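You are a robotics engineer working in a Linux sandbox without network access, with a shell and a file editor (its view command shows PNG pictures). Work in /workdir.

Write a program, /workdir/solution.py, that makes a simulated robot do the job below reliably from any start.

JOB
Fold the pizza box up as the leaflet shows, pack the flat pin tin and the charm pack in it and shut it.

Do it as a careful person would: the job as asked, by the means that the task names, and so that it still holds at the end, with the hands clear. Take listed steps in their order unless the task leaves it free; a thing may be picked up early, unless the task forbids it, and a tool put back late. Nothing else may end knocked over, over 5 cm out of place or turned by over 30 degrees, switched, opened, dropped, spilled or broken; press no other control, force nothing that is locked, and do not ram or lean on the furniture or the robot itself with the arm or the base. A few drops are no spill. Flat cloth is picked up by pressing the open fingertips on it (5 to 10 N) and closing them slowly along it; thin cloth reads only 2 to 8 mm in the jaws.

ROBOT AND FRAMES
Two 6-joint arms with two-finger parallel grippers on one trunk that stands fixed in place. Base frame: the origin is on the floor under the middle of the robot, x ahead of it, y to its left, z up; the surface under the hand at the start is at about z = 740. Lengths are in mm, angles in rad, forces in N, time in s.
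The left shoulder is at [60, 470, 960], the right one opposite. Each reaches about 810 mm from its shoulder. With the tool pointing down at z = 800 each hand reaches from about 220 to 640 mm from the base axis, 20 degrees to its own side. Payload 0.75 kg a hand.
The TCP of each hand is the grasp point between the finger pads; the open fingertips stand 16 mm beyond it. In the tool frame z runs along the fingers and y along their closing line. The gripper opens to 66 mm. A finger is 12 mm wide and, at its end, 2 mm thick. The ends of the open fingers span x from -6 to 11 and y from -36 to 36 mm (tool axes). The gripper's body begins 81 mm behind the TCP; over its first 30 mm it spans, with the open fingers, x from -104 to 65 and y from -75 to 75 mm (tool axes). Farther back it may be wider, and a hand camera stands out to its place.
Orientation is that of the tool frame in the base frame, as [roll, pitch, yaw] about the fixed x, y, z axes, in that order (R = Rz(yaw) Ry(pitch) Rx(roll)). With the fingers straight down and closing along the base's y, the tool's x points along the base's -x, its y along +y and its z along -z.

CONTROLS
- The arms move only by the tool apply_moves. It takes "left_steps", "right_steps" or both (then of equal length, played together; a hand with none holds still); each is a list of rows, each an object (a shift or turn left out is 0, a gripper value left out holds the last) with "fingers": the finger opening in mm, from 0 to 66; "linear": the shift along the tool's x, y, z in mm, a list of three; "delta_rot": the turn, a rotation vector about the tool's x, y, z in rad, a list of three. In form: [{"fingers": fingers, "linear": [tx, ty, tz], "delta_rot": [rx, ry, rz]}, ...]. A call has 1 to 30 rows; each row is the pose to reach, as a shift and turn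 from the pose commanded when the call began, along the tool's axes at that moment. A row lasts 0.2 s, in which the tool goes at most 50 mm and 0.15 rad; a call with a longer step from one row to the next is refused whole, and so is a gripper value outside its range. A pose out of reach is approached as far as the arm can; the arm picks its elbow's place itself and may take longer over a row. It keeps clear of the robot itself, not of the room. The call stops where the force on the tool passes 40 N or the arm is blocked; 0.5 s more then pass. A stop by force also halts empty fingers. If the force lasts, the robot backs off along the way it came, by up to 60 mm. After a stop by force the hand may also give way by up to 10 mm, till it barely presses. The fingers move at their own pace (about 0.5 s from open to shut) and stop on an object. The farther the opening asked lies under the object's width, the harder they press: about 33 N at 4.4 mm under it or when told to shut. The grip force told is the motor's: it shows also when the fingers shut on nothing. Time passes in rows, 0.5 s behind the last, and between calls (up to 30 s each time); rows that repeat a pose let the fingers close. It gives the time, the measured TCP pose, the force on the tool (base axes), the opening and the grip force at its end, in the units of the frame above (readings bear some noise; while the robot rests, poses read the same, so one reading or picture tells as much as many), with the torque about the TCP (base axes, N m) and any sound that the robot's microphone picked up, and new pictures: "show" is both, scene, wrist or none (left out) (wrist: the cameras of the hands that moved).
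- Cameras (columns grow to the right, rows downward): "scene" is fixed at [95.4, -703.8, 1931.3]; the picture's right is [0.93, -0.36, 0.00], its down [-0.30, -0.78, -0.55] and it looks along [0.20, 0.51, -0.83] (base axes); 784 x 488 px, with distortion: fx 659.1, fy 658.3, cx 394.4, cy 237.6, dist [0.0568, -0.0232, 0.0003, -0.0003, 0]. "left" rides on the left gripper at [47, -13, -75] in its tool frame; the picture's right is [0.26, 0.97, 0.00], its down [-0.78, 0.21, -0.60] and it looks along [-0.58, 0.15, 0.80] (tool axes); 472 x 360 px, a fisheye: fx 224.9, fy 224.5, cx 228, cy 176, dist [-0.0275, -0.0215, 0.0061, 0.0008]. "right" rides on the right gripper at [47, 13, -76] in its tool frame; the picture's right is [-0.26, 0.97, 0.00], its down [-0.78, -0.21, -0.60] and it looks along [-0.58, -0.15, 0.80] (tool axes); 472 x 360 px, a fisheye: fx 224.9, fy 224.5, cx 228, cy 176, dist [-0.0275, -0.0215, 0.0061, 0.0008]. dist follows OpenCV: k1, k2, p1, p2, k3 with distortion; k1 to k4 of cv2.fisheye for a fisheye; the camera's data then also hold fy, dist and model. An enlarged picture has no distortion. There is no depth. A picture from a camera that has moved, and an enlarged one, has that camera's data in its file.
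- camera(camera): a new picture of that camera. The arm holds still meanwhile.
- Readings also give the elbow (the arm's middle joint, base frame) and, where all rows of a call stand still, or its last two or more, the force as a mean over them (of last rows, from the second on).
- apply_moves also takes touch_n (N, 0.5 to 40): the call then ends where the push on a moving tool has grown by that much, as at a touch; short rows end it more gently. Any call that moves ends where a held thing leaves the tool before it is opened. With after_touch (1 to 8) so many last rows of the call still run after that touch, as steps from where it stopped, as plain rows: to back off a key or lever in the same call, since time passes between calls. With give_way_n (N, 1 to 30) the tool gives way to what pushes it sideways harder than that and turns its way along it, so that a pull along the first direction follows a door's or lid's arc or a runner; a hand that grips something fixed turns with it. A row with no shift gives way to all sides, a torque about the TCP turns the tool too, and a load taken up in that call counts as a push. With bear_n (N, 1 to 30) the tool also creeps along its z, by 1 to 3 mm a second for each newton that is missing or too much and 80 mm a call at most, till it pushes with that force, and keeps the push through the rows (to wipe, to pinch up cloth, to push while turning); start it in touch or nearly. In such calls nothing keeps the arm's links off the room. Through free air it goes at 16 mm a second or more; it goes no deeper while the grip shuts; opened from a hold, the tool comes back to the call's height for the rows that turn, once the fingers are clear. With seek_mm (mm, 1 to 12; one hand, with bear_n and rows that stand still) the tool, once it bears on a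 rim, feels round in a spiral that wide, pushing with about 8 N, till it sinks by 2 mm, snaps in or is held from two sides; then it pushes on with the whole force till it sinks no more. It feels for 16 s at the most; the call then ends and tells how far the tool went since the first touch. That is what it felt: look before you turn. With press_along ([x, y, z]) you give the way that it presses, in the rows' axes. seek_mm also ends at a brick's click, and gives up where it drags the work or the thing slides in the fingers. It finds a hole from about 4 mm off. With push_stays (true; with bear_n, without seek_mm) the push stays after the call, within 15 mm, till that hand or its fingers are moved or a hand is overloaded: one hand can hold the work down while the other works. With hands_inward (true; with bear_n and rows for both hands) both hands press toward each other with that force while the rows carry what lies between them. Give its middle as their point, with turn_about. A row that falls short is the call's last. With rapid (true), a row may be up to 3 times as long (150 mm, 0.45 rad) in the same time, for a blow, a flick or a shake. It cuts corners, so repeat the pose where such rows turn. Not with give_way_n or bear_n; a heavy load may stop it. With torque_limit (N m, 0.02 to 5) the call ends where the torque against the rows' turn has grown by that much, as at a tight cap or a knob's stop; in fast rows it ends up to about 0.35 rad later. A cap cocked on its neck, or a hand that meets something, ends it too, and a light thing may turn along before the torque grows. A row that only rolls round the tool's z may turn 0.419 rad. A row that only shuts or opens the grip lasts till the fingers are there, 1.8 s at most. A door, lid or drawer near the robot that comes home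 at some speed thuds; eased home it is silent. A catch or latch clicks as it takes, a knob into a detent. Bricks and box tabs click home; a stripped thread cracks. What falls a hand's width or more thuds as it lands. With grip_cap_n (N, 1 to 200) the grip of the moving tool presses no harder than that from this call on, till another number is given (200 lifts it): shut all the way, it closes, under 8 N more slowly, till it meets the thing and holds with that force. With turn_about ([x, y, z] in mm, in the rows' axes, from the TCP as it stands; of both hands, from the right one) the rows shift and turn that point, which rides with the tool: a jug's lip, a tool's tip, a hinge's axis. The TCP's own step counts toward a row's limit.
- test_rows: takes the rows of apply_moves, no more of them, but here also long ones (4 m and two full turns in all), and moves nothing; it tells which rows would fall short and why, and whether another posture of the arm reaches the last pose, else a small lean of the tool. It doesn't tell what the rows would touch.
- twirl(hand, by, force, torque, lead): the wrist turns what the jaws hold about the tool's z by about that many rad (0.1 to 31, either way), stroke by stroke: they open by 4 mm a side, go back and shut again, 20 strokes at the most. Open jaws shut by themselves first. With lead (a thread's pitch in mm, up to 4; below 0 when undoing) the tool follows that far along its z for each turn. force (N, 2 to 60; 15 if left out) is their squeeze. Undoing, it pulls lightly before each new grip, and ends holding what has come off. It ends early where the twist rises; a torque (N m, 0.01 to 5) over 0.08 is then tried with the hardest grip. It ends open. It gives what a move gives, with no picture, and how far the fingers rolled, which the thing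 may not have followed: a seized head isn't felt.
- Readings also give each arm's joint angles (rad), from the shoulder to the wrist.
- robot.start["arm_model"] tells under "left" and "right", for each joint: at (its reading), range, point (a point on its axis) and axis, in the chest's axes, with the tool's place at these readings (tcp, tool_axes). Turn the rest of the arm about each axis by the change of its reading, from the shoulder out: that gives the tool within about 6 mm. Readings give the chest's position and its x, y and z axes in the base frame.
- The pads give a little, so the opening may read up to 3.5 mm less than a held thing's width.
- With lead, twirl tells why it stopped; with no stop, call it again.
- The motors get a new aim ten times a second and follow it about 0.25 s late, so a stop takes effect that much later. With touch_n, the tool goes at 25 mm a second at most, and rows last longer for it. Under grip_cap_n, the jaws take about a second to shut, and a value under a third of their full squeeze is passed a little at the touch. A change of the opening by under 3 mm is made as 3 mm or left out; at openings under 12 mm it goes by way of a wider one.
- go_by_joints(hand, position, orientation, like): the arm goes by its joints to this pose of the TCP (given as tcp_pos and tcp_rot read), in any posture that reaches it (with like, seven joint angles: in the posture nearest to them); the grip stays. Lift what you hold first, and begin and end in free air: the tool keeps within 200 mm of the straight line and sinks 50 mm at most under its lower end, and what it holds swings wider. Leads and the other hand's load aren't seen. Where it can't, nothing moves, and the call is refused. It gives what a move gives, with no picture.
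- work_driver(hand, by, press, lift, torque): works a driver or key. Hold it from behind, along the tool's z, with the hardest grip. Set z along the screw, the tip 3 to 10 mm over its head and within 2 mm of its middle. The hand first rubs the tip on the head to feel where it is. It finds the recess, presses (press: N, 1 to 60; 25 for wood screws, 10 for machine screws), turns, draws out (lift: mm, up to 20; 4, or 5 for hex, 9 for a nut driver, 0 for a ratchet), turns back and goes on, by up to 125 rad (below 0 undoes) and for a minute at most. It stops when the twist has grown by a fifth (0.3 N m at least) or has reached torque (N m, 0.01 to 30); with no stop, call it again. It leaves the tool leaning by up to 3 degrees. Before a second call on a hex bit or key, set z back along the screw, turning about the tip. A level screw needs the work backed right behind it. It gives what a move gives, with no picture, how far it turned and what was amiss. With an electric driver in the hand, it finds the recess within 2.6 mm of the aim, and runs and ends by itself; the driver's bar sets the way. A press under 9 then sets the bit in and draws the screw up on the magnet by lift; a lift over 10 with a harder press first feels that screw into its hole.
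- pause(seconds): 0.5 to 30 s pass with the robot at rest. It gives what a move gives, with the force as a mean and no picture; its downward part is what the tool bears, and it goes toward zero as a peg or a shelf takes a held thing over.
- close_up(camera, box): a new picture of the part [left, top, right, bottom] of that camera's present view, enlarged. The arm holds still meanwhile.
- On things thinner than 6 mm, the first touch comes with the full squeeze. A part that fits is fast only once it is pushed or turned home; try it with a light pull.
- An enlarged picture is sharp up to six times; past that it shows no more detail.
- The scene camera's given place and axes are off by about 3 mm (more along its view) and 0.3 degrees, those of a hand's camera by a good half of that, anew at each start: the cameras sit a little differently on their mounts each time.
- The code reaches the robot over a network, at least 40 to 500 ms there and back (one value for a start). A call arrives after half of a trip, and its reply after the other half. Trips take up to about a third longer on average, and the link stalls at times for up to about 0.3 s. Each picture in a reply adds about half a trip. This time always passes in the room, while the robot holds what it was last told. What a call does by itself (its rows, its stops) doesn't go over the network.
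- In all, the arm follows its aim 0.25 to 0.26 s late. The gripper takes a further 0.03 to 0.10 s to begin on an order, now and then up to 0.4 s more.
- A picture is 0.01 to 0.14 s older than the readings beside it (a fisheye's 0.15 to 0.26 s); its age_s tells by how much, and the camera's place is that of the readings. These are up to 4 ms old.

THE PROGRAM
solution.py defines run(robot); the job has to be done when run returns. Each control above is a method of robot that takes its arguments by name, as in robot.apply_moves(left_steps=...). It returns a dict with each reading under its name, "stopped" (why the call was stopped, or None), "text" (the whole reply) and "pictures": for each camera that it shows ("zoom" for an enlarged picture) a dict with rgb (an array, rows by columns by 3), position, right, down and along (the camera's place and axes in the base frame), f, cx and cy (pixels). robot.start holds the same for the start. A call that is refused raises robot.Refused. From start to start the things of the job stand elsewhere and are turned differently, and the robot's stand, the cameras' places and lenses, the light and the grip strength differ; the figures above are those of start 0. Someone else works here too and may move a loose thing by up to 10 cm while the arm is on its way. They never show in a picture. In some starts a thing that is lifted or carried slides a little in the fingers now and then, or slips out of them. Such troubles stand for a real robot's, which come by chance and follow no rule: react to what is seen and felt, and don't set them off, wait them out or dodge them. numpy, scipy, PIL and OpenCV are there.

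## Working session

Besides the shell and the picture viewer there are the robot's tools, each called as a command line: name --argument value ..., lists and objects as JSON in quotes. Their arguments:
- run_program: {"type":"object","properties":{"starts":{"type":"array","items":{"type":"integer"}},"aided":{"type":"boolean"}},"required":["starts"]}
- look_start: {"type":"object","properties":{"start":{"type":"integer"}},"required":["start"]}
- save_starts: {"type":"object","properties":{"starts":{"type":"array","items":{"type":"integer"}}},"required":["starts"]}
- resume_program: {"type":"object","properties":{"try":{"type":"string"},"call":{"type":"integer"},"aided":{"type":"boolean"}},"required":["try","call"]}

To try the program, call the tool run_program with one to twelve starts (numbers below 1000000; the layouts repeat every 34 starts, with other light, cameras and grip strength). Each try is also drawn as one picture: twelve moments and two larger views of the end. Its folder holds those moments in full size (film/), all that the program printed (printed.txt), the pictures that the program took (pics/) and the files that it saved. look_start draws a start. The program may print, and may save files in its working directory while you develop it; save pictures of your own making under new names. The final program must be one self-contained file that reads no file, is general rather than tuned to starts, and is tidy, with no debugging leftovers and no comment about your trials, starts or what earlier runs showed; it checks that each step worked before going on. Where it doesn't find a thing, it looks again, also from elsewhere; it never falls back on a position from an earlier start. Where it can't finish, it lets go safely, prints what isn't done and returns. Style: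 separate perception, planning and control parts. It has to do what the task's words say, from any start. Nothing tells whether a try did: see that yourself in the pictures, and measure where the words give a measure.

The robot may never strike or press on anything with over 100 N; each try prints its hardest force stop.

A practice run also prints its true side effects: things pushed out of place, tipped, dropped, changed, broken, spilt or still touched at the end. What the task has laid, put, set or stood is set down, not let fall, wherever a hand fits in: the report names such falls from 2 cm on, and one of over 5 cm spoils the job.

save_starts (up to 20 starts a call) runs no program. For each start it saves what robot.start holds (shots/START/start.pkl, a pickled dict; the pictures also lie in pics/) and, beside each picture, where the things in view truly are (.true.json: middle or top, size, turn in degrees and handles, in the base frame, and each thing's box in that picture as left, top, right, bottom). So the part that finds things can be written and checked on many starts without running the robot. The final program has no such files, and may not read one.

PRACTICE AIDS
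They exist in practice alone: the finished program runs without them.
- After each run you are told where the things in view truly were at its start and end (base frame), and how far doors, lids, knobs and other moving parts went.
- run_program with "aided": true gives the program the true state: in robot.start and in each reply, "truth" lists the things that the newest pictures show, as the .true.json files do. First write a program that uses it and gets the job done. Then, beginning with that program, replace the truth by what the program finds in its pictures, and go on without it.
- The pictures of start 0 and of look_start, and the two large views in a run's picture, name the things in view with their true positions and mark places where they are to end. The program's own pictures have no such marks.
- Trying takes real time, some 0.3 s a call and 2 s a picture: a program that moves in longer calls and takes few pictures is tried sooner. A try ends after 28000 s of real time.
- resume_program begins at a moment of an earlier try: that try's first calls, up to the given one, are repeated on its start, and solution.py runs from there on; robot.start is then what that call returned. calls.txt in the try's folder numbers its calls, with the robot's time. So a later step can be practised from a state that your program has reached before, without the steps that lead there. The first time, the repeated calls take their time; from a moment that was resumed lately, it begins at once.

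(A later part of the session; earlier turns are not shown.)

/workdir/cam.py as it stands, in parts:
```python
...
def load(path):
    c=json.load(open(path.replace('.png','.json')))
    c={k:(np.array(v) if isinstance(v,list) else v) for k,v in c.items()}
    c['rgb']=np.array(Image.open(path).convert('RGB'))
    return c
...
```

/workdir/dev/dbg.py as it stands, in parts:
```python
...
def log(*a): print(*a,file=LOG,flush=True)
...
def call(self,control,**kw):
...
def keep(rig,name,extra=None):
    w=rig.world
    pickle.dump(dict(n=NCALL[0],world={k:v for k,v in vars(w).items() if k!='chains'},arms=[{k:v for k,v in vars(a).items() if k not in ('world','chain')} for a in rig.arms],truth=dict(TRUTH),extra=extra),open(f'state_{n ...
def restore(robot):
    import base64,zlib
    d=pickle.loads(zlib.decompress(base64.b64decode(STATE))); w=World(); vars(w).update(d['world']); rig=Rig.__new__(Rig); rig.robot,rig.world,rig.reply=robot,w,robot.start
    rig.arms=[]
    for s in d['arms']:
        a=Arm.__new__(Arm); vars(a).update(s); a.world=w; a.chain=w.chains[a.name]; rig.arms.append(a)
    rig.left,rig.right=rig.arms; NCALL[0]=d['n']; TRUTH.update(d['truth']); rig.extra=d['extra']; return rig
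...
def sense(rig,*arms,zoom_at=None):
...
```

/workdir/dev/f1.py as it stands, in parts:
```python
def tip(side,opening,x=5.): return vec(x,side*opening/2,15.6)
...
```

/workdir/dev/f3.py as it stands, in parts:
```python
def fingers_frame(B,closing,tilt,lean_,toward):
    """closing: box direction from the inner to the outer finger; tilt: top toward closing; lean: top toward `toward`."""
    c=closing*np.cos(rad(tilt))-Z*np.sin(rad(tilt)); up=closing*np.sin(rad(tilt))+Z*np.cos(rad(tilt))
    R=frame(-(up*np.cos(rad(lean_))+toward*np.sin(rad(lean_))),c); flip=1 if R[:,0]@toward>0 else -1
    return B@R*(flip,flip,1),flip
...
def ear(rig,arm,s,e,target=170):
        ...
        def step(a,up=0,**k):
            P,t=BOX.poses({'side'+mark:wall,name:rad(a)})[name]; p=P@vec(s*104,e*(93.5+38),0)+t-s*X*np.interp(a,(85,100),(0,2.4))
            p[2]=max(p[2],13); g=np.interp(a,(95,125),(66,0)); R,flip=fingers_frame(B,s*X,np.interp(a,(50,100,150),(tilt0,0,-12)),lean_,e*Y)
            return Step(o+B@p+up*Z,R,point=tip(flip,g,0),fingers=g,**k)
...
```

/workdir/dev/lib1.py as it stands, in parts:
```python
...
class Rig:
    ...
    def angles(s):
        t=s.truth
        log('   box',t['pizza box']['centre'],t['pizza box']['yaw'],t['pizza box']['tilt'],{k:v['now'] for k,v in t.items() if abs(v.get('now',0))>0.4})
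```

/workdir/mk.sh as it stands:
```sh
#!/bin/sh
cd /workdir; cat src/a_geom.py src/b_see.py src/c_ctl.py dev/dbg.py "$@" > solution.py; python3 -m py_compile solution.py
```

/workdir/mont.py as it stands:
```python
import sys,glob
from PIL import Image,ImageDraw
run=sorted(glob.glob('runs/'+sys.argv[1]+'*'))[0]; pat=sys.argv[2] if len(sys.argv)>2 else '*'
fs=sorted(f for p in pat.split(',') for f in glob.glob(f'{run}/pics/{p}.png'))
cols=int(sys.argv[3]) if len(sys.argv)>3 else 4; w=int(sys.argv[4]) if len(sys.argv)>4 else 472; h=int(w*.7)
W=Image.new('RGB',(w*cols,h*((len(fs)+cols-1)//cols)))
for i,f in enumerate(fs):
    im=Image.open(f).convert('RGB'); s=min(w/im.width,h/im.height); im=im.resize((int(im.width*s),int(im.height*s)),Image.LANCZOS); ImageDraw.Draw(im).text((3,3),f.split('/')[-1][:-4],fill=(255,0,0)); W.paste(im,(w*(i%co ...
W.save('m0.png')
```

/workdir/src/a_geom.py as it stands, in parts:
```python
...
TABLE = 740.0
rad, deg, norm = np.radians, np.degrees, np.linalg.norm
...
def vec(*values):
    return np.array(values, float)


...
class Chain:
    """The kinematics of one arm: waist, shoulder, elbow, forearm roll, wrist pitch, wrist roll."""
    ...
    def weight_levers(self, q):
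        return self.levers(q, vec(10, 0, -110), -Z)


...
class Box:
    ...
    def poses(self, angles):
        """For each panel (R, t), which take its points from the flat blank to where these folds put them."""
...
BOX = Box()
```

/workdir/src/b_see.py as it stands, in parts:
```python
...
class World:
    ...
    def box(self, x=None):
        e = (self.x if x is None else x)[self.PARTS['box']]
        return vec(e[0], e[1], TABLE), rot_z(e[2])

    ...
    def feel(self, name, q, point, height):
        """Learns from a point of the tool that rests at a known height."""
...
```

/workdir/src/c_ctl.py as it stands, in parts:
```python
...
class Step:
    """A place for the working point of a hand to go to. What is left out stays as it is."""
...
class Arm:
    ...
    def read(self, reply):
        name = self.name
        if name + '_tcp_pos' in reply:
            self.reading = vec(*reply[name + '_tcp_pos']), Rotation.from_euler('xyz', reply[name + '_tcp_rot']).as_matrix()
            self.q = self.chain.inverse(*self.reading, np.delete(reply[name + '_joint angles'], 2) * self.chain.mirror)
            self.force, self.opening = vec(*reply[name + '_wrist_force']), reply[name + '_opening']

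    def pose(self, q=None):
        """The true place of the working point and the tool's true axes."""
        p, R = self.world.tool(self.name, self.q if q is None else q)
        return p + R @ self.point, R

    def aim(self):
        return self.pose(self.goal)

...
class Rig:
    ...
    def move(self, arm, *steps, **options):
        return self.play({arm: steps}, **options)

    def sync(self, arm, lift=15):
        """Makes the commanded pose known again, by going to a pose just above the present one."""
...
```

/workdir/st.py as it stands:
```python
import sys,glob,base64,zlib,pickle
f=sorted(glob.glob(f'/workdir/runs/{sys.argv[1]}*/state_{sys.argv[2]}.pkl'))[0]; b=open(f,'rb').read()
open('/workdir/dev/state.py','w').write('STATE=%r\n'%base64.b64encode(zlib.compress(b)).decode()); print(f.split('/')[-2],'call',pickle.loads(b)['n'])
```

```bash
cd /workdir && cut -c1-200 runs/031_start22/log.txt
```

```text
#89 l hold aim [ -0. 120.   3.] err [ 3.9 -2.4 -0.9] rot [-0.2 -0.4 -0. ] F [ 2.5 -1.3 16.7] o 43.9
-- ear 1 -1 lean 30 16
#90 r by aim [ 117.5 -123.4    7.2] err [-1.  -1.  -0.4] rot [-0.2  0.  -0.1] F [-16.4  -4.1   4. ] o 66.0
#91 r go aim [  78.2 -127.4   18.2] err [ 1.3 -1.   0.6] rot [ 0.1 -0.4 -0.4] F [16.8  4.  -6.1] o 66.0
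  #92 T box=[427.0, -94.0, 742.0] 179.0 0 -side=73.8 +side=74.4 +back ear=29.8
#93 r go aim [  59.1 -101.9   23.5] err [ 0.9 -1.7 -0.5] rot [-0.1  0.2  0. ] F [14.2  2.9 -6.6] o 66.0
  #94 T +back ear=82.9
#95 r go aim [ 63.4 -70.3  21.7] err [-0.5 -1.  -0.6] rot [-0.2  0.1 -0.1] F [-11.9  -5.8   6.3] o 0.0
  #96 T +side=70.9 +back ear=129.9
#97 r go aim [ 84.7 -56.3  15.7] err [-1.3  0.3 -1.3] rot [-0.   0.4  0.2] F [-14.2  -6.5   3.4] o 0.0
  #98 T +back ear=167.2
  #100 T +side=68.1 +back ear=90.7
-- ear -1 -1 lean 30 16
#103 r by aim [-117.8 -123.2    6.9] err [-1.4 -0.   0.2] rot [-0.2  0.1  0.5] F [-7.  -3.1  7.4] o 65.8
#104 r go aim [ -78.5 -127.5   18.3] err [-0.6 -0.4 -0.9] rot [0.  0.3 0.2] F [-10.1  -2.5   4.7] o 66.0
  #105 T -back ear=26.0
#106 r go aim [ -59.4 -102.    23.8] err [ 0.1 -1.1 -0.7] rot [ 0.   0.1 -0.1] F [-9.7 -4.4  3.7] o 66.0
  #107 T -back ear=77.2
#108 r go aim [-63.6 -70.4  21.9] err [-0.1 -0.5 -0.7] rot [-0.1  0.2 -0.2] F [-7.6 -5.9  4.9] o 0.0
  #109 T -side=69.6 -back ear=126.9
#110 r go aim [-84.8 -56.3  15.8] err [ 1.  -0.6  0.7] rot [ 0.1 -0.  -0.1] F [11.   5.  -6.4] o 0.0
  #111 T -back ear=163.8
  #113 T box=[427.0, -95.0, 742.0] 179.0 0 -side=66.8 -back ear=88.8
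#117 r hold aim [ -0. -75.   3.] err [ 0.7  0.8 -0.4] rot [-0.3 -0.4  0.2] F [-7.8 -4.3 14.4] o 45.6
-- ear 1 1 lean 35 6
#118 l by aim [118.  123.4   4.3] err [ 2.8 -0.8  1.9] rot [ 0.2  0.2 -0. ] F [-19.5  14.7  10.1] o 64.8
#119 l go aim [ 80.1 127.4  19.6] err [ 2.6  2.7 -6.4] rot [0.5 0.2 0.4] F [ 18.3 -10.9  -8.3] o 66.0
  #120 T box=[427.0, -94.0, 741.0] 179.0 0 +front ear=22.0 +side=73.9
#121 l go aim [ 61.8 101.9  27. ] err [ 2.6  2.4 -5.4] rot [0.6 0.4 0.1] F [ 15.9 -10.4  -7.1] o 66.0
  #122 T +front ear=80.2 +side=72.0
#123 l go aim [65.8 70.3 24.4] err [ 1.3 -0.4 -5.4] rot [ 0.3  0.2 -0.2] F [-13.9  14.3   5.6] o 0.0
  #124 T +front ear=135.5
#125 l go aim [86.3 56.3 16.1] err [-1.2 -1.8 -6.2] rot [ 0.5  0.4 -0.2] F [-14.5  11.5   4.2] o 0.0
  #126 T +front ear=172.0
  #128 T +front ear=93.9 +side=67.7
-- ear -1 1 lean 30 16
#131 l by aim [-118.2  123.2    3.6] err [ 0.1 -0.8  1.8] rot [ 0.3 -0.2 -1. ] F [-10.8  14.9  16.6] o 66.0
#132 l go aim [-80.7 127.5  19.7] err [-2.  -1.  -4.4] rot [ 0.3  0.6 -0.2] F [-8.8  8.2  5.4] o 66.0
  #133 T -side=71.6 -front ear=27.4
#134 l go aim [-62.4 102.   27.6] err [ 1.6  0.3 -4.7] rot [ 0.5  0.1 -0.4] F [-9.9 12.   3.8] o 66.0
  #135 T box=[428.0, -94.0, 741.0] 179.0 0 -front ear=82.6
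#136 l go aim [-66.3  70.4  24.9] err [ 2.6  0.6 -4.6] rot [0.5 0.1 0.2] F [-8.5 12.   4.1] o 0.0
  #137 T -front ear=131.4
#138 l go aim [-86.6  56.3  16.2] err [ 3.   0.5 -2.8] rot [ 0.2  0.2 -0. ] F [ 6.2 -6.1  1.1] o 0.0
  #139 T -front ear=168.2
  #141 T -side=67.1 -front ear=91.2
== state ears at call 143
```

```bash
cd /workdir && sed -i "s|            g=np.interp(a,(95,125),(66,0));|            p[2]=max(p[2],13); g=np.interp(a,(95,125),(66,0));|" dev/f3.py && cat > dev/f4.py <<'E'
def chain_points(w):
    P=BOX.poses(w.angles); f=lambda n,y,z=1.5:(P[n][0]@vec(0,y,z)+P[n][1])[1:]
    return f('front wall',145.5),f('wall top',152.5),f('inner wall',200.1,0)
def front_lift(rig,arm,top=45,x=-10,lean_=10):
    w=rig.world; o,B=w.box()
    def step(y,z,t,g,**k):
        R,flip=fingers_frame(B,Y,t,lean_,-X); return Step(o+B@vec(x,y,z),R,point=tip(flip,g,10),fingers=g,**k)
    assert rig.move(arm,step(203,70,8,40),step(203,10,8,40,pace=15),step(203,2,8,40,pace=4),step(203,.3,8,40,pace=4),Step(push=-3*Z),tag='down')
    w.feel(arm.name,arm.q,arm.point,TABLE+.3); rig.call('camera',camera=arm.name)
    assert rig.move(arm,step(198,.3,8,30,wait=3),tag='bite'); rig.call('camera',camera=arm.name)
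    arc=[]
    for a in np.arange(3,top+1,3):
        r=101.5-12*(a/45)**1.5; arc.append(step(96.5+r*np.cos(rad(a)),.5+r*np.sin(rad(a)),8,30,pace=6,push=0*Z))
    for part in (arc[:5],arc[5:10],arc[10:]):
        assert rig.move(arm,*part,tag='arc'); rig.call('camera',camera=arm.name)
    p=arm.aim()[0]; assert rig.move(arm,Step(p+B@vec(0,45,0),pace=10),Step(p+B@vec(0,50,30)))
E
cat > dev/e15.py <<'E'
def run(robot):
    rig=restore(robot); L,R=rig.arms; w=rig.world; o,B=w.box()
    front_lift(rig,L); sense(rig,L,R)
    keep(rig,'lifted')
E
python3 st.py 031 ears; ./mk.sh dev/state.py dev/f1.py dev/f3.py dev/f4.py dev/e15.py
```

```text
031_start22 call 143
```

resume_program --try "031_start22" --call 143 --aided true

```text
start 22: the program ran to its end; ended at 316 s after 14 calls; force stops 0; side effects: swap box is still touched; picture: runs/032_start22/film.png
truly, at the start (base frame, mm): pizza box middle [440.0, -40.0, 741.0], turned -180.0 degrees; flat pin tin middle [493.0, 300.0, 756.0], turned -125.0 degrees; pizza box inside top [440.0, -42.0, 743.0], turned -180.0 degrees; charm pack middle [574.0, 252.0, 756.0], turned -116.0 degrees; pizza box inner wall middle [440.0, 136.0, 741.0], turned to 0.0 degrees (shut 90.0, open 0.0); notions board middle [533.0, 276.0, 744.0], turned -121.0 degrees; pizza box wall top middle [440.0, 109.0, 741.0], turned to -0.0 degrees (shut 90.0, open 0.0); pizza box right side middle [324.0, -40.0, 741.0], turned to 0.0 degrees (shut 90.0, open 0.0); pizza box right back ear middle [324.0, -161.0, 741.0], turned to 0.0 degrees (shut 90.0, open 0.0); pizza box front wall middle [440.0, 81.0, 741.0], turned to -0.0 degrees (shut 90.0, open 0.0); pizza box back wall middle [440.0, -162.0, 741.0], turned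 to -0.0 degrees (shut 90.0, open 0.0); pizza box right front ear middle [324.0, 82.0, 741.0], turned to -0.0 degrees (shut 90.0, open 0.0); pizza box left front ear middle [556.0, 82.0, 741.0], turned to -0.0 degrees (shut 90.0, open 0.0); pizza box right lid wing middle [334.0, -281.0, 741.0], turned to 0.0 degrees (shut 90.0, open 0.0); pizza box lid middle [440.0, -278.0, 741.0], turned to 0.0 degrees (shut 90.0, open 0.0); pizza box left side middle [556.0, -40.0, 741.0], turned to 0.0 degrees (shut 90.0, open 0.0)
truly, at the end (base frame, mm): pizza box middle [428.0, -94.0, 741.0], turned 179.0 degrees; flat pin tin middle [493.0, 300.0, 756.0], turned -125.0 degrees; pizza box inside top [428.0, -95.0, 743.0], turned 179.0 degrees; charm pack middle [574.0, 252.0, 756.0], turned -116.0 degrees; pizza box back wall middle [426.0, -215.0, 741.0], turned to 0.0 degrees (shut 90.0, open 0.0); pizza box left back ear middle [502.0, -187.0, 775.0], turned to 90.7 degrees (shut 90.0, open 0.0); pizza box right back ear middle [351.0, -187.0, 775.0], turned to 88.8 degrees (shut 90.0, open 0.0); pizza box inner wall middle [429.0, 83.0, 742.0], turned to -0.0 degrees (shut 90.0, open 0.0); pizza box wall top middle [429.0, 55.0, 742.0], turned to 0.1 degrees (shut 90.0, open 0.0); pizza box left side middle [528.0, -95.0, 764.0], turned to 67.7 degrees (shut 90.0, open 0.0); pizza box right side middle [326.0, -93.0, 764.0], turned to 67.1 degrees (shut 90.0, open 0.0); pizza box front wall middle [429.0, 28.0, 741.0], turned to -0.0 degrees (shut 90.0, open 0.0); pizza box right front ear middle [354.0, 0.0, 775.0], turned to 91.2 degrees (shut 90.0, open 0.0); pizza box left front ear middle [502.0, -3.0, 775.0], turned to 93.9 degrees (shut 90.0, open 0.0); pizza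 box lid middle [425.0, -331.0, 741.0], turned to -0.0 degrees (shut 90.0, open 0.0); pizza box left lid wing middle [531.0, -335.0, 742.0], turned to 0.0 degrees (shut 90.0, open 0.0)
truly, parts that move: pizza box inner wall turns from 90 (shut) to 0 (open) degrees: 0 at the start, 0 to 0 on the way, -0 at the end; pizza box wall top turns from 90 (shut) to 0 (open) degrees: -0 at the start, -0 to 0.1 on the way, 0.1 at the end; pizza box right side turns from 90 (shut) to 0 (open) degrees: 0 at the start, 0 to 73.8 on the way, 67.1 at the end; pizza box right back ear turns from 90 (shut) to 0 (open) degrees: 0 at the start, -1.3 to 163.8 on the way, 88.8 at the end; pizza box front wall turns from 90 (shut) to 0 (open) degrees: -0 at the start, -0 to 0.3 on the way, -0 at the end; pizza box back wall turns from 90 (shut) to 0 (open) degrees: -0 at the start, -0.5 to -0 on the way, 0 at the end; pizza box right front ear turns from 90 (shut) to 0 (open) degrees: -0 at the start, -1.3 to 168.2 on the way, 91.2 at the end; pizza box left front ear turns from 90 (shut) to 0 (open) degrees: -0 at the start, -0.9 to 172 on the way, 93.9 at the end
```

```bash
cd /workdir && cut -c1-200 runs/032_start22/log.txt
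```

```text
#144 l down aim [-10.  203.    0.3] err [0.4 0.6 1. ] rot [0.3 0.4 0.4] F [-0.3 -1.  18.5] o 40.9
  #145 T box=[428.0, -94.0, 741.0] 179.0 0 -side=67.1 -back ear=88.8 -front ear=91.2 +front ear=93.9 +side=67.7 +back ear=90.7
#146 l bite aim [-10.  198.    0.3] err [0.8 4.1 0.3] rot [0.8 0.7 0.4] F [-7.3  8.  18.6] o 31.8
#148 l arc aim [-10.  192.3  26.2] err [ 2.1 -0.3 -3.2] rot [ 0.4  0.3 -0.3] F [-0.5  1.9 -6.5] o 29.8
#150 l arc aim [-10.  178.7  48. ] err [ 1.3 -0.2 -4.2] rot [ 0.3  0.3 -0.1] F [-0.3  2.6 -6.3] o 29.8
#152 l arc aim [-10.  159.8  63.8] err [ 1.1 -0.1 -4.6] rot [ 0.3  0.4 -0.1] F [-10.5  14.1   0.8] o 29.8
== state lifted at call 157
```

```bash
cd /workdir && cat > dev/t9.py <<'E'
import pickle,sys,glob,numpy as np
exec(open('src/a_geom.py').read()); exec(open('src/b_see.py').read()); exec(open('src/c_ctl.py').read())
np.set_printoptions(precision=1,suppress=True,linewidth=190)
for r in sys.argv[1:]:
    for m in pickle.load(open(glob.glob(f'runs/{r}*/moves.pkl')[0],'rb')):
        if norm(m['push'])>0: continue
        ch=Chain(m['hand']); print(m['n'],m['hand'][0],'q',deg(m['q']).round(),'way',m['way'].round(),'q-cmd',(m['q']-m['cmd'])*1000,'q-goal',(m['q']-m['goal'])*1000,'lev',ch.weight_levers(m['q'])[1:3].round(2)*100)
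E
python3 dev/t9.py 031 032; cat dev/fit2.py | head -30
```

```text
90 r q [ 16.  52.  70.  36.  70. -81.] way [-1.  1. -1.  1. -1. -1.] q-cmd [ 2.2  1.8 18.6 -9.2  0.8  4.3] q-goal [-0.4 -3.3  7.3 -1.7 -3.2  0. ] lev [51. 24.]
91 r q [ 17.  45.  84.  38.  64. -85.] way [ 1. -1.  1.  1. -1. -1.] q-cmd [-5.1 42.1  3.  -2.9 -6.2  0.9] q-goal [ -2.4  -4.2   6.8   4.2 -10.2  -3.4] lev [48. 22.]
93 r q [ 21.  38.  95.  42.  51. -90.] way [ 1. -1.  1.  1. -1. -1.] q-cmd [ -6.5  46.7  -7.9 -11.3   9.7   6. ] q-goal [-3.8  2.5 -4.1 -4.8  5.2  1.9] lev [45. 22.]
95 r q [ 26.  40.  93.  44.  37. -95.] way [ 1.  1. -1.  1. -1. -1.] q-cmd [-3.1  3.5 16.6 -8.5  4.1  6.5] q-goal [-0.4 -0.7  2.7 -3.6 -1.3  2.8] lev [48. 24.]
97 r q [ 27.  43.  90.  45.  33. -97.] way [-0.  1. -1. -1.  1.  1.] q-cmd [ 0.5  7.9 12.1 -0.4  2.3 -3.5] q-goal [ 0.2  3.2 -2.2 -1.5  6.6  0.5] lev [50. 25.]
103 r q [  32.   22.  137.  114.   20. -168.] way [ 1.  1. -1.  1.  1. -1.] q-cmd [ -0.9  -1.8  10.3 -25.1  -8.5  18.2] q-goal [  1.8  -2.   -0.1 -21.4  -1.8  14.7] lev [31. 15.]
104 r q [  27.   23.  130.   92.   21. -149.] way [-1.  1. -1. -1.  1.  1.] q-cmd [ 0.3  4.4 10.1 -8.9 -0.3  2.7] q-goal [ -2.4   3.5  -1.5 -10.7   4.9   6.8] lev [34. 17.]
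106 r q [  27.   27.  118.   60.   29. -112.] way [-1.  1. -1. -1.  1.  1.] q-cmd [-0.7  3.9 12.8  2.7 -3.5 -6.4] q-goal [-3.4  2.   0.4  1.4  1.8 -2.5] lev [39. 19.]
108 r q [ 31.  31. 112.  52.  39. -94.] way [ 1.  1. -1. -1.  1.  1.] q-cmd [-3.4  3.6 11.8 -1.6 -5.2  2. ] q-goal [-0.7  1.5 -0.4 -2.4  0.6  5.6] lev [39. 19.]
110 r q [ 33.  32. 112.  53.  42. -91.] way [ 1. -1.  1.  1. -1. -1.] q-cmd [-5.7 37.1 -4.2 -5.6  5.2  3.3] q-goal [-3.  -1.4  0.   0.4  1.1 -1. ] lev [39. 18.]
118 l q [-35.  65.  47. -34.  58.  79.] way [ 1.  1. -1. -1. -1.  1.] q-cmd [ -1.4  20.4 -20.9  18.8  27.7 -22.6] q-goal [  1.2  13.6 -36.5  11.8  22.  -18.8] lev [59. 30.]
119 l q [-37.  55.  65. -38.  50.  84.] way [-1. -1.  1. -1. -1.  0.] q-cmd [  6.5  68.6 -13.8  15.7   4.  -10.5] q-goal [  3.8  14.9 -10.7   9.   -1.5  -9. ] lev [56. 28.]
121 l q [-41.  53.  68. -37.  45.  82.] way [-1. -1.  1.  1. -1. -1.] q-cmd [  7.6  69.9 -21.6  13.6  17.5  -9.9] q-goal [  4.9  16.3 -18.5  14.1  11.5 -13.8] lev [56. 28.]
123 l q [-43.  59.  56. -30.  41.  79.] way [-1.  1. -1.  1. -1. -1.] q-cmd [ 3.8 26.8 -7.4  5.5 17.1 -0.6] q-goal [  1.1  19.8 -23.5   6.6  10.2  -4.8] lev [60. 31.]
125 l q [-44.  64.  48. -25.  39.  77.] way [ 1.  1. -1.  1.  1. -1.] q-cmd [ -6.2  29.3 -11.1   9.9  11.1  -8.6] q-goal [ -3.5  21.9 -27.6  11.4  14.1 -12.9] lev [61. 32.]
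131 l q [-56.  36. 106. -44.   8.  93.] way [-1.  1. -1. -1. -1.  1.] q-cmd [  3.8   1.7   5.1  54.2  21.4 -36.8] q-goal [  1.1  -1.9  -8.4  51.5  14.3 -33.5] lev [45. 23.]
132 l q [-52.  37. 101. -35.  13.  87.] way [ 1.  1. -1.  1.  1. -1.] q-cmd [-5.1 16.4  6.  -0.1  4.1 -0.2] q-goal [-2.4 12.4 -8.1  2.5  7.1 -4.5] lev [47. 24.]
134 l q [-49.  43.  86. -29.  29.  78.] way [ 1.  1. -1.  0.  1. -1.] q-cmd [-0.5 20.3 -0.5 10.4  4.9  2.7] q-goal [  2.2  15.3 -15.3  10.2   8.4  -1.4] lev [51. 27.]
136 l q [-51.  48.  77. -33.  42.  71.] way [-1.  1. -1. -1.  1. -1.] q-cmd [ 5.5 20.1 -0.5 16.6  0.8 -7.9] q-goal [  2.8  14.7 -15.3  11.    5.1 -11.7] lev [53. 27.]
138 l q [-52.  51.  74. -36.  45.  69.] way [-1.  0.  1. -1. -1. -1.] q-cmd [  8.   36.2 -19.8  11.2  15.4  -0.7] q-goal [  5.3  12.7 -16.5   5.   10.   -3.3] lev [53. 26.]
148 l q [-48.  42.  82.   6.  44. -41.] way [-1. -1. -1.  1.  1. -1.] q-cmd [ 5.  64.4 -4.7 -2.8  8.1 13. ] q-goal [  2.3  15.7 -19.3  -1.   12.2   9.3] lev [51. 26.]
150 l q [-49.  41.  79.   6.  48. -42.] way [-1. -1. -1.  1.  1. -1.] q-cmd [ 5.  60.5  1.5 -6.2  1.5 10.2] q-goal [  2.3  15.  -13.5  -3.3   5.6   6.5] lev [51. 27.]
152 l q [-51.  42.  73.   7.  52. -44.] way [-1.  1. -1.  1.  1. -1.] q-cmd [ 4.9 20.9  1.6 -5.8  2.5  9.8] q-goal [  2.2  15.6 -13.7  -2.9   6.6   6.1] lev [53. 28.]
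import sys; sys.path.insert(0,'dev')
from kin import *
import pickle
np.set_printoptions(precision=3,suppress=True,linewidth=150)
A=[d for run in ('007_start24','007_start5') for d in pickle.load(open(f'runs/{run}/data.pkl','rb'))]
for mode in ('pos','pos3',.1,.3,.03):
  M=[];Y=[];TT=[]
  for k,d in enumerate(A):
    n=d['n']; qm=qread(n,d['q']); qm=ik(n,d['p'],d['R'],qm); qc=ik(n,*d['rows'][-1],qm)
    p,R,ax,pt=chain(n,qm)
    lev=np.array([np.cross(p-R@[-10,0,110]-pt[i],[0,0,-1])@ax[i] for i in range(6)])/1000
    J=np.cross(ax,p-pt)/1000
    if mode=='pos': P=np.linalg.pinv(J)
    elif mode=='pos3': P=np.c_[np.linalg.pinv(J[:3]),np.zeros((3,3))]
    else:
        B=np.c_[J,ax]; P=(np.linalg.inv(B.T@B+np.diag([0,0,0,1,1,1])/mode*.1)@B.T)[:3]
    M.append(np.c_[P*(qm-qc),P*lev]);Y.append(d['F']);TT.append(d['T'])
  M=np.concatenate(M);Y=np.concatenate(Y); x=np.linalg.lstsq(M,Y,rcond=None)[0]; print(mode,x,(Y-M@x).std(),Y.std())
print(np.std(TT,0))
```

```bash
cd /workdir && sed -i 's|    front_lift(rig,L); sense|    rig.sync(L); front_lift(rig,L); sense|' dev/e15.py && ./mk.sh dev/state.py dev/f1.py dev/f3.py dev/f4.py dev/e15.py
```

```text
(no output)
```

resume_program --try "031_start22" --call 143 --aided true

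```text
start 22: the program ran to its end; ended at 317 s after 15 calls; force stops 0; side effects: swap box is still touched; picture: runs/033_start22/film.png
truly, at the start (base frame, mm): pizza box middle [440.0, -40.0, 741.0], turned -180.0 degrees; flat pin tin middle [493.0, 300.0, 756.0], turned -125.0 degrees; pizza box inside top [440.0, -42.0, 743.0], turned -180.0 degrees; charm pack middle [574.0, 252.0, 756.0], turned -116.0 degrees; pizza box inner wall middle [440.0, 136.0, 741.0], turned to 0.0 degrees (shut 90.0, open 0.0); notions board middle [533.0, 276.0, 744.0], turned -121.0 degrees; pizza box wall top middle [440.0, 109.0, 741.0], turned to -0.0 degrees (shut 90.0, open 0.0); pizza box right side middle [324.0, -40.0, 741.0], turned to 0.0 degrees (shut 90.0, open 0.0); pizza box right back ear middle [324.0, -161.0, 741.0], turned to 0.0 degrees (shut 90.0, open 0.0); pizza box front wall middle [440.0, 81.0, 741.0], turned to -0.0 degrees (shut 90.0, open 0.0); pizza box back wall middle [440.0, -162.0, 741.0], turned to -0.0 degrees (shut 90.0, open 0.0); pizza box right front ear middle [324.0, 82.0, 741.0], turned to -0.0 degrees (shut 90.0, open 0.0); pizza box left front ear middle [556.0, 82.0, 741.0], turned to -0.0 degrees (shut 90.0, open 0.0); pizza box right lid wing middle [334.0, -281.0, 741.0], turned to 0.0 degrees (shut 90.0, open 0.0); pizza box lid middle [440.0, -278.0, 741.0], turned to 0.0 degrees (shut 90.0, open 0.0); pizza box left side middle [556.0, -40.0, 741.0], turned to 0.0 degrees (shut 90.0, open 0.0)
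truly, at the end (base frame, mm): pizza box middle [428.0, -94.0, 741.0], turned 179.0 degrees; flat pin tin middle [493.0, 300.0, 756.0], turned -125.0 degrees; pizza box inside top [428.0, -95.0, 743.0], turned 179.0 degrees; charm pack middle [574.0, 252.0, 756.0], turned -116.0 degrees; pizza box back wall middle [426.0, -215.0, 741.0], turned to 0.0 degrees (shut 90.0, open 0.0); pizza box left back ear middle [502.0, -187.0, 775.0], turned to 90.7 degrees (shut 90.0, open 0.0); pizza box right back ear middle [351.0, -187.0, 775.0], turned to 88.8 degrees (shut 90.0, open 0.0); pizza box inner wall middle [429.0, 83.0, 742.0], turned to -0.0 degrees (shut 90.0, open 0.0); pizza box wall top middle [429.0, 55.0, 742.0], turned to 0.1 degrees (shut 90.0, open 0.0); pizza box left side middle [528.0, -95.0, 764.0], turned to 67.7 degrees (shut 90.0, open 0.0); pizza box right side middle [327.0, -93.0, 764.0], turned to 67.1 degrees (shut 90.0, open 0.0); pizza box front wall middle [429.0, 28.0, 741.0], turned to -0.0 degrees (shut 90.0, open 0.0); pizza box right front ear middle [354.0, 0.0, 775.0], turned to 91.2 degrees (shut 90.0, open 0.0); pizza box left front ear middle [502.0, -3.0, 775.0], turned to 93.9 degrees (shut 90.0, open 0.0); pizza box lid middle [425.0, -331.0, 741.0], turned to -0.0 degrees (shut 90.0, open 0.0); pizza box left lid wing middle [531.0, -335.0, 742.0], turned to 0.0 degrees (shut 90.0, open 0.0)
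truly, parts that move: pizza box inner wall turns from 90 (shut) to 0 (open) degrees: 0 at the start, 0 to 0 on the way, -0 at the end; pizza box wall top turns from 90 (shut) to 0 (open) degrees: -0 at the start, -0 to 0.1 on the way, 0.1 at the end; pizza box right side turns from 90 (shut) to 0 (open) degrees: 0 at the start, 0 to 67.1 on the way, 67.1 at the end; pizza box right back ear turns from 90 (shut) to 0 (open) degrees: 0 at the start, 0 to 88.8 on the way, 88.8 at the end; pizza box front wall turns from 90 (shut) to 0 (open) degrees: -0 at the start, -0 to -0 on the way, -0 at the end; pizza box back wall turns from 90 (shut) to 0 (open) degrees: -0 at the start, -0 to -0 on the way, 0 at the end; pizza box right front ear turns from 90 (shut) to 0 (open) degrees: -0 at the start, -0 to 91.2 on the way, 91.2 at the end; pizza box left front ear turns from 90 (shut) to 0 (open) degrees: -0 at the start, -0 to 93.9 on the way, 93.9 at the end
```

```bash
cd /workdir && cut -c1-200 runs/033_start22/log.txt; python3 dev/t9.py 033
```

```text
#145 l down aim [-10.  203.    0.3] err [0.1 0.6 1.3] rot [-0.  -0.1  0.4] F [ 0.9 -3.4 13.1] o 40.4
  #146 T box=[428.0, -94.0, 741.0] 179.0 0 -side=67.1 -back ear=88.8 -front ear=91.2 +front ear=93.9 +side=67.7 +back ear=90.7
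#147 l bite aim [-10.  198.    0.3] err [-0.   3.2  0.1] rot [0.4 0.3 0.4] F [-12.2  13.4   7.8] o 30.9
#149 l arc aim [-10.  192.3  26.2] err [ 1.7 -0.5  1.1] rot [ 0.1 -0.2  0. ] F [-0.1  1.8 -7.4] o 30.3
#151 l arc aim [-10.  178.8  48. ] err [1.3 0.3 0.8] rot [-0.  -0.1 -0.2] F [-0.3  2.3 -7.3] o 30.3
#153 l arc aim [-10.  159.8  63.8] err [ 0.1  0.1 -0.1] rot [-0.1  0.1 -0.2] F [-9.5 12.5  1.8] o 30.3
== state lifted at call 158
149 l q [-48.  41.  83.   7.  43. -42.] way [-1. -1. -1.  1.  1. -1.] q-cmd [ 3.2 50.7  6.6  2.   1.1  1.8] q-goal [ 0.5  2.  -7.9  3.8  5.2 -1.9] lev [50. 26.]
151 l q [-49.  40.  79.   7.  48. -43.] way [-1. -1. -1.  1.  1. -1.] q-cmd [ 4.5 44.5 12.9 -2.4 -3.3  9.2] q-goal [ 1.8 -0.5 -2.1  0.5  0.8  5.5] lev [51. 27.]
153 l q [-51.  42.  74.   7.  52. -44.] way [-1.  1. -1.  1.  1. -1.] q-cmd [ 3.9  5.4 15.5 -6.8 -4.6 10.2] q-goal [ 1.2  0.1  0.2 -3.8 -0.5  6.5] lev [53. 28.]
```

```bash
cd /workdir && python3 - <<'E'
s=open('dev/f4.py').read()
s=s.replace("""    assert rig.move(arm,step(198,.3,8,30,wait=3),tag='bite'); rig.call('camera',camera=arm.name)""",
"""    assert rig.move(arm,step(200,.3,8,40,push=-6*B@Y),step(199,1,8,40,push=-10*B@Y+3*Z,wait=1),tag='bite')
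    assert rig.move(arm,step(199,2,8,40,wait=1),step(199,3,8,40,wait=1),tag='bite'); rig.call('camera',camera=arm.name)""")
s=s.replace("8,30,pace=6,push=0*Z))","8,40,pace=3,push=-6*B@vec(0,np.cos(rad(a)),np.sin(rad(a)))))")
s=s.replace("Step(p+B@vec(0,45,0),pace=10)","Step(p+B@vec(0,45,0),pace=10,push=0*Z)")
open('dev/f4.py','w').write(s)
E
./mk.sh dev/state.py dev/f1.py dev/f3.py dev/f4.py dev/e15.py
```

```text
(no output)
```

resume_program --try "031_start22" --call 143 --aided true

```text
start 22: the program ran to its end; ended at 323 s after 16 calls; force stops 0; side effects: swap box is still touched; picture: runs/034_start22/film.png
truly, at the start (base frame, mm): pizza box middle [440.0, -40.0, 741.0], turned -180.0 degrees; flat pin tin middle [493.0, 300.0, 756.0], turned -125.0 degrees; pizza box inside top [440.0, -42.0, 743.0], turned -180.0 degrees; charm pack middle [574.0, 252.0, 756.0], turned -116.0 degrees; pizza box inner wall middle [440.0, 136.0, 741.0], turned to 0.0 degrees (shut 90.0, open 0.0); notions board middle [533.0, 276.0, 744.0], turned -121.0 degrees; pizza box wall top middle [440.0, 109.0, 741.0], turned to -0.0 degrees (shut 90.0, open 0.0); pizza box right side middle [324.0, -40.0, 741.0], turned to 0.0 degrees (shut 90.0, open 0.0); pizza box right back ear middle [324.0, -161.0, 741.0], turned to 0.0 degrees (shut 90.0, open 0.0); pizza box front wall middle [440.0, 81.0, 741.0], turned to -0.0 degrees (shut 90.0, open 0.0); pizza box back wall middle [440.0, -162.0, 741.0], turned to -0.0 degrees (shut 90.0, open 0.0); pizza box right front ear middle [324.0, 82.0, 741.0], turned to -0.0 degrees (shut 90.0, open 0.0); pizza box left front ear middle [556.0, 82.0, 741.0], turned to -0.0 degrees (shut 90.0, open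 0.0); pizza box right lid wing middle [334.0, -281.0, 741.0], turned to 0.0 degrees (shut 90.0, open 0.0); pizza box lid middle [440.0, -278.0, 741.0], turned to 0.0 degrees (shut 90.0, open 0.0); pizza box left side middle [556.0, -40.0, 741.0], turned to 0.0 degrees (shut 90.0, open 0.0)
truly, at the end (base frame, mm): pizza box middle [429.0, -95.0, 741.0], turned 179.0 degrees; flat pin tin middle [493.0, 300.0, 756.0], turned -125.0 degrees; pizza box inside top [429.0, -97.0, 743.0], turned 179.0 degrees; charm pack middle [574.0, 252.0, 756.0], turned -116.0 degrees; pizza box back wall middle [427.0, -217.0, 741.0], turned to 0.0 degrees (shut 90.0, open 0.0); pizza box left back ear middle [503.0, -190.0, 775.0], turned to 90.6 degrees (shut 90.0, open 0.0); pizza box right back ear middle [352.0, -188.0, 775.0], turned to 88.7 degrees (shut 90.0, open 0.0); pizza box inner wall middle [432.0, 81.0, 746.0], turned to -1.4 degrees (shut 90.0, open 0.0); pizza box wall top middle [432.0, 54.0, 742.0], turned to 8.9 degrees (shut 90.0, open 0.0); pizza box left side middle [530.0, -97.0, 764.0], turned to 67.7 degrees (shut 90.0, open 0.0); pizza box right side middle [328.0, -94.0, 764.0], turned to 67.1 degrees (shut 90.0, open 0.0); pizza box front wall middle [431.0, 26.0, 742.0], turned to 0.1 degrees (shut 90.0, open 0.0); pizza box right front ear middle [357.0, -2.0, 775.0], turned to 91.2 degrees (shut 90.0, open 0.0); pizza box left front ear middle [505.0, -6.0, 775.0], turned to 93.9 degrees (shut 90.0, open 0.0); pizza box lid middle [425.0, -333.0, 741.0], turned to -0.0 degrees (shut 90.0, open 0.0); pizza box left lid wing middle [531.0, -338.0, 742.0], turned to 0.0 degrees (shut 90.0, open 0.0)
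truly, parts that move: pizza box inner wall turns from 90 (shut) to 0 (open) degrees: 0 at the start, -1.4 to 13.6 on the way, -1.4 at the end; pizza box wall top turns from 90 (shut) to 0 (open) degrees: -0 at the start, -0 to 14.8 on the way, 8.9 at the end; pizza box right side turns from 90 (shut) to 0 (open) degrees: 0 at the start, 0 to 67.1 on the way, 67.1 at the end; pizza box right back ear turns from 90 (shut) to 0 (open) degrees: 0 at the start, 0 to 88.8 on the way, 88.7 at the end; pizza box front wall turns from 90 (shut) to 0 (open) degrees: -0 at the start, -0 to 13.5 on the way, 0.1 at the end; pizza box back wall turns from 90 (shut) to 0 (open) degrees: -0 at the start, -0 to -0 on the way, 0 at the end; pizza box right front ear turns from 90 (shut) to 0 (open) degrees: -0 at the start, -0 to 91.2 on the way, 91.2 at the end; pizza box left front ear turns from 90 (shut) to 0 (open) degrees: -0 at the start, -0 to 93.9 on the way, 93.9 at the end
```

```bash
cd /workdir && cut -c1-200 runs/034_start22/log.txt
```

```text
#145 l down aim [-10.  203.    0.3] err [-0.5  1.3  1.3] rot [-0.1  0.1  0.1] F [-3.2  0.8 11.2] o 40.4
  #146 T box=[428.0, -94.0, 741.0] 179.0 0 -side=67.1 -back ear=88.8 -front ear=91.2 +front ear=93.9 +side=67.7 +back ear=90.7
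#147 l bite aim [-10. 199.   1.] err [ 0.  -1.5 -0.3] rot [-0.2  0.   0.3] F [-6.9 15.3  2.8] o 41.9
#148 l bite aim [-10. 199.   3.] err [ 2.4 -3.2  5.8] rot [-0.5 -0.6 -0.1] F [-2.6 12.  -7.9] o 42.4
  #149 T box=[429.0, -95.0, 741.0] 179.0 0 inner wall=1.7 wall top=2.1 front wall=2.9
#150 l arc aim [-10.  192.3  26.2] err [ 2.4  1.5 -0.9] rot [ 0.  -0.3  0.2] F [ 1.3  7.2 -8.1] o 41.2
  #151 T inner wall=5.2 wall top=5.9 front wall=8.5
#152 l arc aim [-10.  178.8  48. ] err [ 2.4  4.3 -1.2] rot [ 0.5 -0.2  0.4] F [-2.8 11.3 -2.8] o 41.7
  #153 T inner wall=13.6 wall top=14.8 front wall=13.5
#154 l arc aim [-10.  159.8  63.8] err [-2.7 -3.3 -1.6] rot [-0.4 -0.1 -0.3] F [-10.5  13.3   0.9] o 40.0
  #155 T inner wall=-1.4 wall top=8.9 front wall=0.1
== state lifted at call 159
```

```bash
cd /workdir && cat > dev/f4.py <<'E'
def front_lift(rig,arm,top=60,x=-10,lean_=8):
    w=rig.world; o,B=w.box()
    def step(y,z,t,g,**k):
        R,flip=fingers_frame(B,Y,t,lean_,-X); return Step(o+B@vec(x,y,z),R,point=tip(flip,g,10),fingers=g,**k)
    assert rig.move(arm,step(203,70,8,40),step(203,10,8,40,pace=15),step(203,2,8,40,pace=4),step(203,.3,8,40,pace=4),Step(push=-3*Z),tag='down')
    w.feel(arm.name,arm.q,arm.point,TABLE+.3)
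    assert rig.move(arm,step(200,.3,8,40,push=-6*B@Y),step(199,1,8,40,push=-8*B@Y+2*Z,wait=2),tag='bite')
    arc=[]
    for a in np.arange(4,top+1,4):
        u=vec(0,np.cos(rad(a)),np.sin(rad(a))); r=53.3
        arc.append(step(145.5+r*u[1],1+r*u[2],8,40,pace=3,push=B@(-8*u+2*np.cross(X,u))))
    for part in (arc[:5],arc[5:10],arc[10:]):
        assert rig.move(arm,*part,tag='arc'); rig.call('camera',camera=arm.name)
    p=arm.aim()[0]; assert rig.move(arm,Step(p+B@vec(0,25,10),pace=6,push=0*Z),Step(p+B@vec(0,50,20)))
def roll_over(rig,arm,x=-10,lean_=8):
    w=rig.world; o,B=w.box(); h=deg([w.angles[n] for n in ('front wall','wall top','inner wall')])
    def step(h1,h2,h3,off=(0,0),grip=0,**k):
        P,t=BOX.poses(dict(zip(('front wall','wall top','inner wall'),rad([h1,h2,h3]))))['inner wall']; a=h1+h2+h3
        tilt=np.interp(a,(180,225,255,268),(35,22,6,0))
        p=P@vec(x,183,-1.2)+t if a>77 else P@vec(x,200,-1.2)+t-17*vec(0,np.sin(rad(13)),np.cos(rad(13)))
        p=p+(0,*off); p[1]+=1.2; p[2]=max(p[2],4); g=np.clip((np.interp(a,(240,268),(101,98))-p[1])/np.cos(rad(tilt)),0,66) if h1>=90 else 0
        R,flip=fingers_frame(B,Y,tilt,lean_,-X); return Step(o+B@p,R,point=tip(-flip,g,5),fingers=max(g-grip,0),**k)
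    assert rig.move(arm,step(*h,off=(20,50)),step(*h,off=(20,0),pace=15),step(*h,off=(5,0),pace=10),tag='under',grip_cap_n=25)
    up=[step(a,h[1]+6,h[2]+6,pace=8) for a in np.linspace(h[0],93,18)]
    for part in (up[:6],up[6:12],up[12:]):
        assert rig.move(arm,*part,tag='up'); rig.call('camera',camera=arm.name)
    over=[step(np.interp(k,(.5,1),(93,90)),h[1]+6+(84-h[1])*k,h[2]+6+(84-h[2])*k,pace=6) for k in np.linspace(0,1,25)]
    for i in range(0,25,5):
        assert rig.move(arm,*over[i:i+5],tag='over'); rig.call('camera',camera=arm.name); assert norm(arm.pose()[0]-arm.aim()[0])<14
    assert rig.move(arm,step(90,90,90,grip=8,wait=4),tag='grip'); rig.call('camera',camera=arm.name); log(rig.reply['text'][-300:])
    p=arm.aim()[0]; assert rig.move(arm,Step(fingers=24,wait=2)); rig.call('camera',camera=arm.name); assert rig.move(arm,Step(p+70*Z,pace=12))
E
cat > dev/e15.py <<'E'
def run(robot):
    rig=restore(robot); L,R=rig.arms; w=rig.world; o,B=w.box()
    rig.sync(L); front_lift(rig,L); sense(rig,L,R)
    keep(rig,'lifted')
    roll_over(rig,L); sense(rig,L,R)
    keep(rig,'front')
E
./mk.sh dev/state.py dev/f1.py dev/f3.py dev/f4.py dev/e15.py
```

```text
(no output)
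```

resume_program --try "031_start22" --call 143 --aided true

```text
start 22: the program crashed; ended at 341 s after 26 calls; force stops 0; side effects: swap box is still touched; swap box front is still touched; swap box inner is still touched; picture: runs/035_start22/film.png
truly, at the start (base frame, mm): pizza box middle [440.0, -40.0, 741.0], turned -180.0 degrees; flat pin tin middle [493.0, 300.0, 756.0], turned -125.0 degrees; pizza box inside top [440.0, -42.0, 743.0], turned -180.0 degrees; charm pack middle [574.0, 252.0, 756.0], turned -116.0 degrees; pizza box inner wall middle [440.0, 136.0, 741.0], turned to 0.0 degrees (shut 90.0, open 0.0); notions board middle [533.0, 276.0, 744.0], turned -121.0 degrees; pizza box wall top middle [440.0, 109.0, 741.0], turned to -0.0 degrees (shut 90.0, open 0.0); pizza box right side middle [324.0, -40.0, 741.0], turned to 0.0 degrees (shut 90.0, open 0.0); pizza box right back ear middle [324.0, -161.0, 741.0], turned to 0.0 degrees (shut 90.0, open 0.0); pizza box front wall middle [440.0, 81.0, 741.0], turned to -0.0 degrees (shut 90.0, open 0.0); pizza box back wall middle [440.0, -162.0, 741.0], turned to -0.0 degrees (shut 90.0, open 0.0); pizza box right front ear middle [324.0, 82.0, 741.0], turned to -0.0 degrees (shut 90.0, open 0.0); pizza box left front ear middle [556.0, 82.0, 741.0], turned to -0.0 degrees (shut 90.0, open 0.0); pizza box right lid wing middle [334.0, -281.0, 741.0], turned to 0.0 degrees (shut 90.0, open 0.0); pizza box lid middle [440.0, -278.0, 741.0], turned to 0.0 degrees (shut 90.0, open 0.0); pizza box left side middle [556.0, -40.0, 741.0], turned to 0.0 degrees (shut 90.0, open 0.0)
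truly, at the end (base frame, mm): pizza box middle [429.0, -95.0, 741.0], turned 179.0 degrees; flat pin tin middle [493.0, 300.0, 756.0], turned -125.0 degrees; pizza box inside top [429.0, -97.0, 743.0], turned 179.0 degrees; charm pack middle [574.0, 252.0, 756.0], turned -116.0 degrees; pizza box wall top middle [431.0, -11.0, 791.0], turned to 50.7 degrees (shut 90.0, open 0.0); pizza box inner wall middle [430.0, -37.0, 799.0], turned to 14.6 degrees (shut 90.0, open 0.0); pizza box front wall middle [431.0, -3.0, 766.0], turned to 100.2 degrees (shut 90.0, open 0.0); pizza box back wall middle [427.0, -217.0, 741.0], turned to 0.0 degrees (shut 90.0, open 0.0); pizza box left back ear middle [501.0, -190.0, 773.0], turned to 90.6 degrees (shut 90.0, open 0.0); pizza box right back ear middle [354.0, -188.0, 774.0], turned to 88.7 degrees (shut 90.0, open 0.0); pizza box right front ear middle [351.0, -21.0, 772.0], turned to 134.5 degrees (shut 90.0, open 0.0); pizza box left front ear middle [510.0, -24.0, 771.0], turned to 133.9 degrees (shut 90.0, open 0.0); pizza box left side middle [529.0, -97.0, 765.0], turned to 71.3 degrees (shut 90.0, open 0.0); pizza box right side middle [330.0, -94.0, 765.0], turned to 70.8 degrees (shut 90.0, open 0.0); pizza box lid middle [425.0, -333.0, 741.0], turned to -0.0 degrees (shut 90.0, open 0.0); pizza box left lid wing middle [531.0, -338.0, 742.0], turned to 0.0 degrees (shut 90.0, open 0.0)
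truly, parts that move: pizza box inner wall turns from 90 (shut) to 0 (open) degrees: 0 at the start, -0.5 to 14.8 on the way, 14.6 at the end; pizza box wall top turns from 90 (shut) to 0 (open) degrees: -0 at the start, -0 to 50.7 on the way, 50.7 at the end; pizza box right side turns from 90 (shut) to 0 (open) degrees: 0 at the start, 0 to 70.8 on the way, 70.8 at the end; pizza box right back ear turns from 90 (shut) to 0 (open) degrees: 0 at the start, 0 to 88.8 on the way, 88.7 at the end; pizza box front wall turns from 90 (shut) to 0 (open) degrees: -0 at the start, -0 to 100.3 on the way, 100.2 at the end; pizza box back wall turns from 90 (shut) to 0 (open) degrees: -0 at the start, -0 to -0 on the way, 0 at the end; pizza box right front ear turns from 90 (shut) to 0 (open) degrees: -0 at the start, -0 to 134.5 on the way, 134.5 at the end; pizza box left front ear turns from 90 (shut) to 0 (open) degrees: -0 at the start, -0 to 133.9 on the way, 133.9 at the end
Traceback (most recent call last):
  File "solution.py", line 831, in run
    roll_over(rig,L); sense(rig,L,R)
    ~~~~~~~~~^^^^^^^
  File "solution.py", line 824, in roll_over
    assert rig.move(arm,*over[i:i+5],tag='over'); rig.call('camera',camera=arm.name); assert norm(arm.pose()[0]-arm.aim()[0])<14
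                                                                                             ^^^^^^^^^^^^^^^^^^^^^^^^^^^^^^^^^^^
AssertionError
```

```bash
cd /workdir && cut -c1-200 runs/035_start22/log.txt
```

```text
#145 l down aim [-10.  203.    0.3] err [-0.3  1.2  1.2] rot [ 0.   0.1 -0. ] F [ 0.9 -3.6 14.2] o 40.5
#146 l bite aim [-10. 199.   1.] err [ 0.3 -1.3 -0.3] rot [-0.1  0.2  0.1] F [-8.8 15.7  4.5] o 41.5
#147 l arc aim [-10.  195.6  19.2] err [ 2.7 -0.7  0.7] rot [-0.3 -0.4 -0. ] F [-0.5  8.6 -7.2] o 41.5
  #148 T box=[429.0, -95.0, 741.0] 179.0 0 inner wall=4.4 wall top=5.0 -side=67.1 -back ear=88.7 front wall=6.3 -front ear=91.2 +front ear=93.9 +side=67.7 +back ear=90.6
#149 l arc aim [-10.  186.3  35.3] err [ 2.6  3.9 -2.3] rot [ 0.3 -0.1  0.4] F [-0.3 11.2 -6.1] o 41.9
  #150 T inner wall=9.6 wall top=10.4 front wall=8.7
#151 l arc aim [-10.  172.2  47.2] err [ 2.7  3.6 -1. ] rot [0.1 0.  0.3] F [-9.6 19.   4.4] o 41.2
  #152 T inner wall=14.8 wall top=37.9 front wall=2.5
  #154 T inner wall=-0.5 wall top=14.7 front wall=0.4
== state lifted at call 156
#157 l under aim [-10.  201.3   4. ] err [ 0.2  0.8 -0.6] rot [-0.   0.1  0.3] F [-7.5  7.4  5.5] o 0.0
#158 l up aim [-10.  172.2  49.6] err [ 1.2  2.8 -1.7] rot [0.4 0.2 0.1] F [-0.6  2.4 -8.7] o 0.0
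  #159 T inner wall=9.0 wall top=33.4 front wall=14.5
#160 l up aim [-10.  127.6  81.2] err [2.1 2.4 0.2] rot [-0.1 -0.   0.2] F [-9.1 12.1  2.2] o 0.0
  #161 T front wall=49.6
#162 l up aim [-10.   79.8  84.8] err [ 1.5 -0.2  3.4] rot [-0.3 -0.2  0.1] F [ 3.1 -1.6  7.4] o 26.1
  #163 T inner wall=6.1 wall top=27.7 front wall=88.4 -front ear=95.5
#164 l over aim [-10.   67.7  75.9] err [ 2.4 -2.3  6.1] rot [-0.7 -0.2  0.5] F [-7.7  9.3  7.1] o 40.5
  #165 T wall top=30.3 front wall=96.7 -front ear=110.1 +front ear=110.2
#166 l over aim [-10.   59.5  59.3] err [ 2.4 -5.  12.7] rot [-1.2 -0.7  0.2] F [-7.3  8.2 10. ] o 50.5
  #167 T inner wall=12.2 wall top=41.4 front wall=99.5 -front ear=123.3 +front ear=123.3
#168 l over aim [-10.   61.2  41.4] err [ 2.7 -9.5 22.4] rot [-2.5 -1.   0.3] F [-10.3  10.3  13.4] o 46.4
  #169 T inner wall=14.6 wall top=50.0 -side=70.4 -front ear=133.9 +front ear=133.3 +side=71.1
```

```bash
cd /workdir && ls runs/035_start22/pics | grep png | tr '\n' ' '; python3 mont.py 035 '*_left' 4 472
```

```text
181_right.png 186_left.png 188_left.png 191_left.png 193_scene.png 194_left.png 195_right.png 198_left.png 200_left.png 202_left.png 205_left.png 207_left.png 209_left.png 
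```

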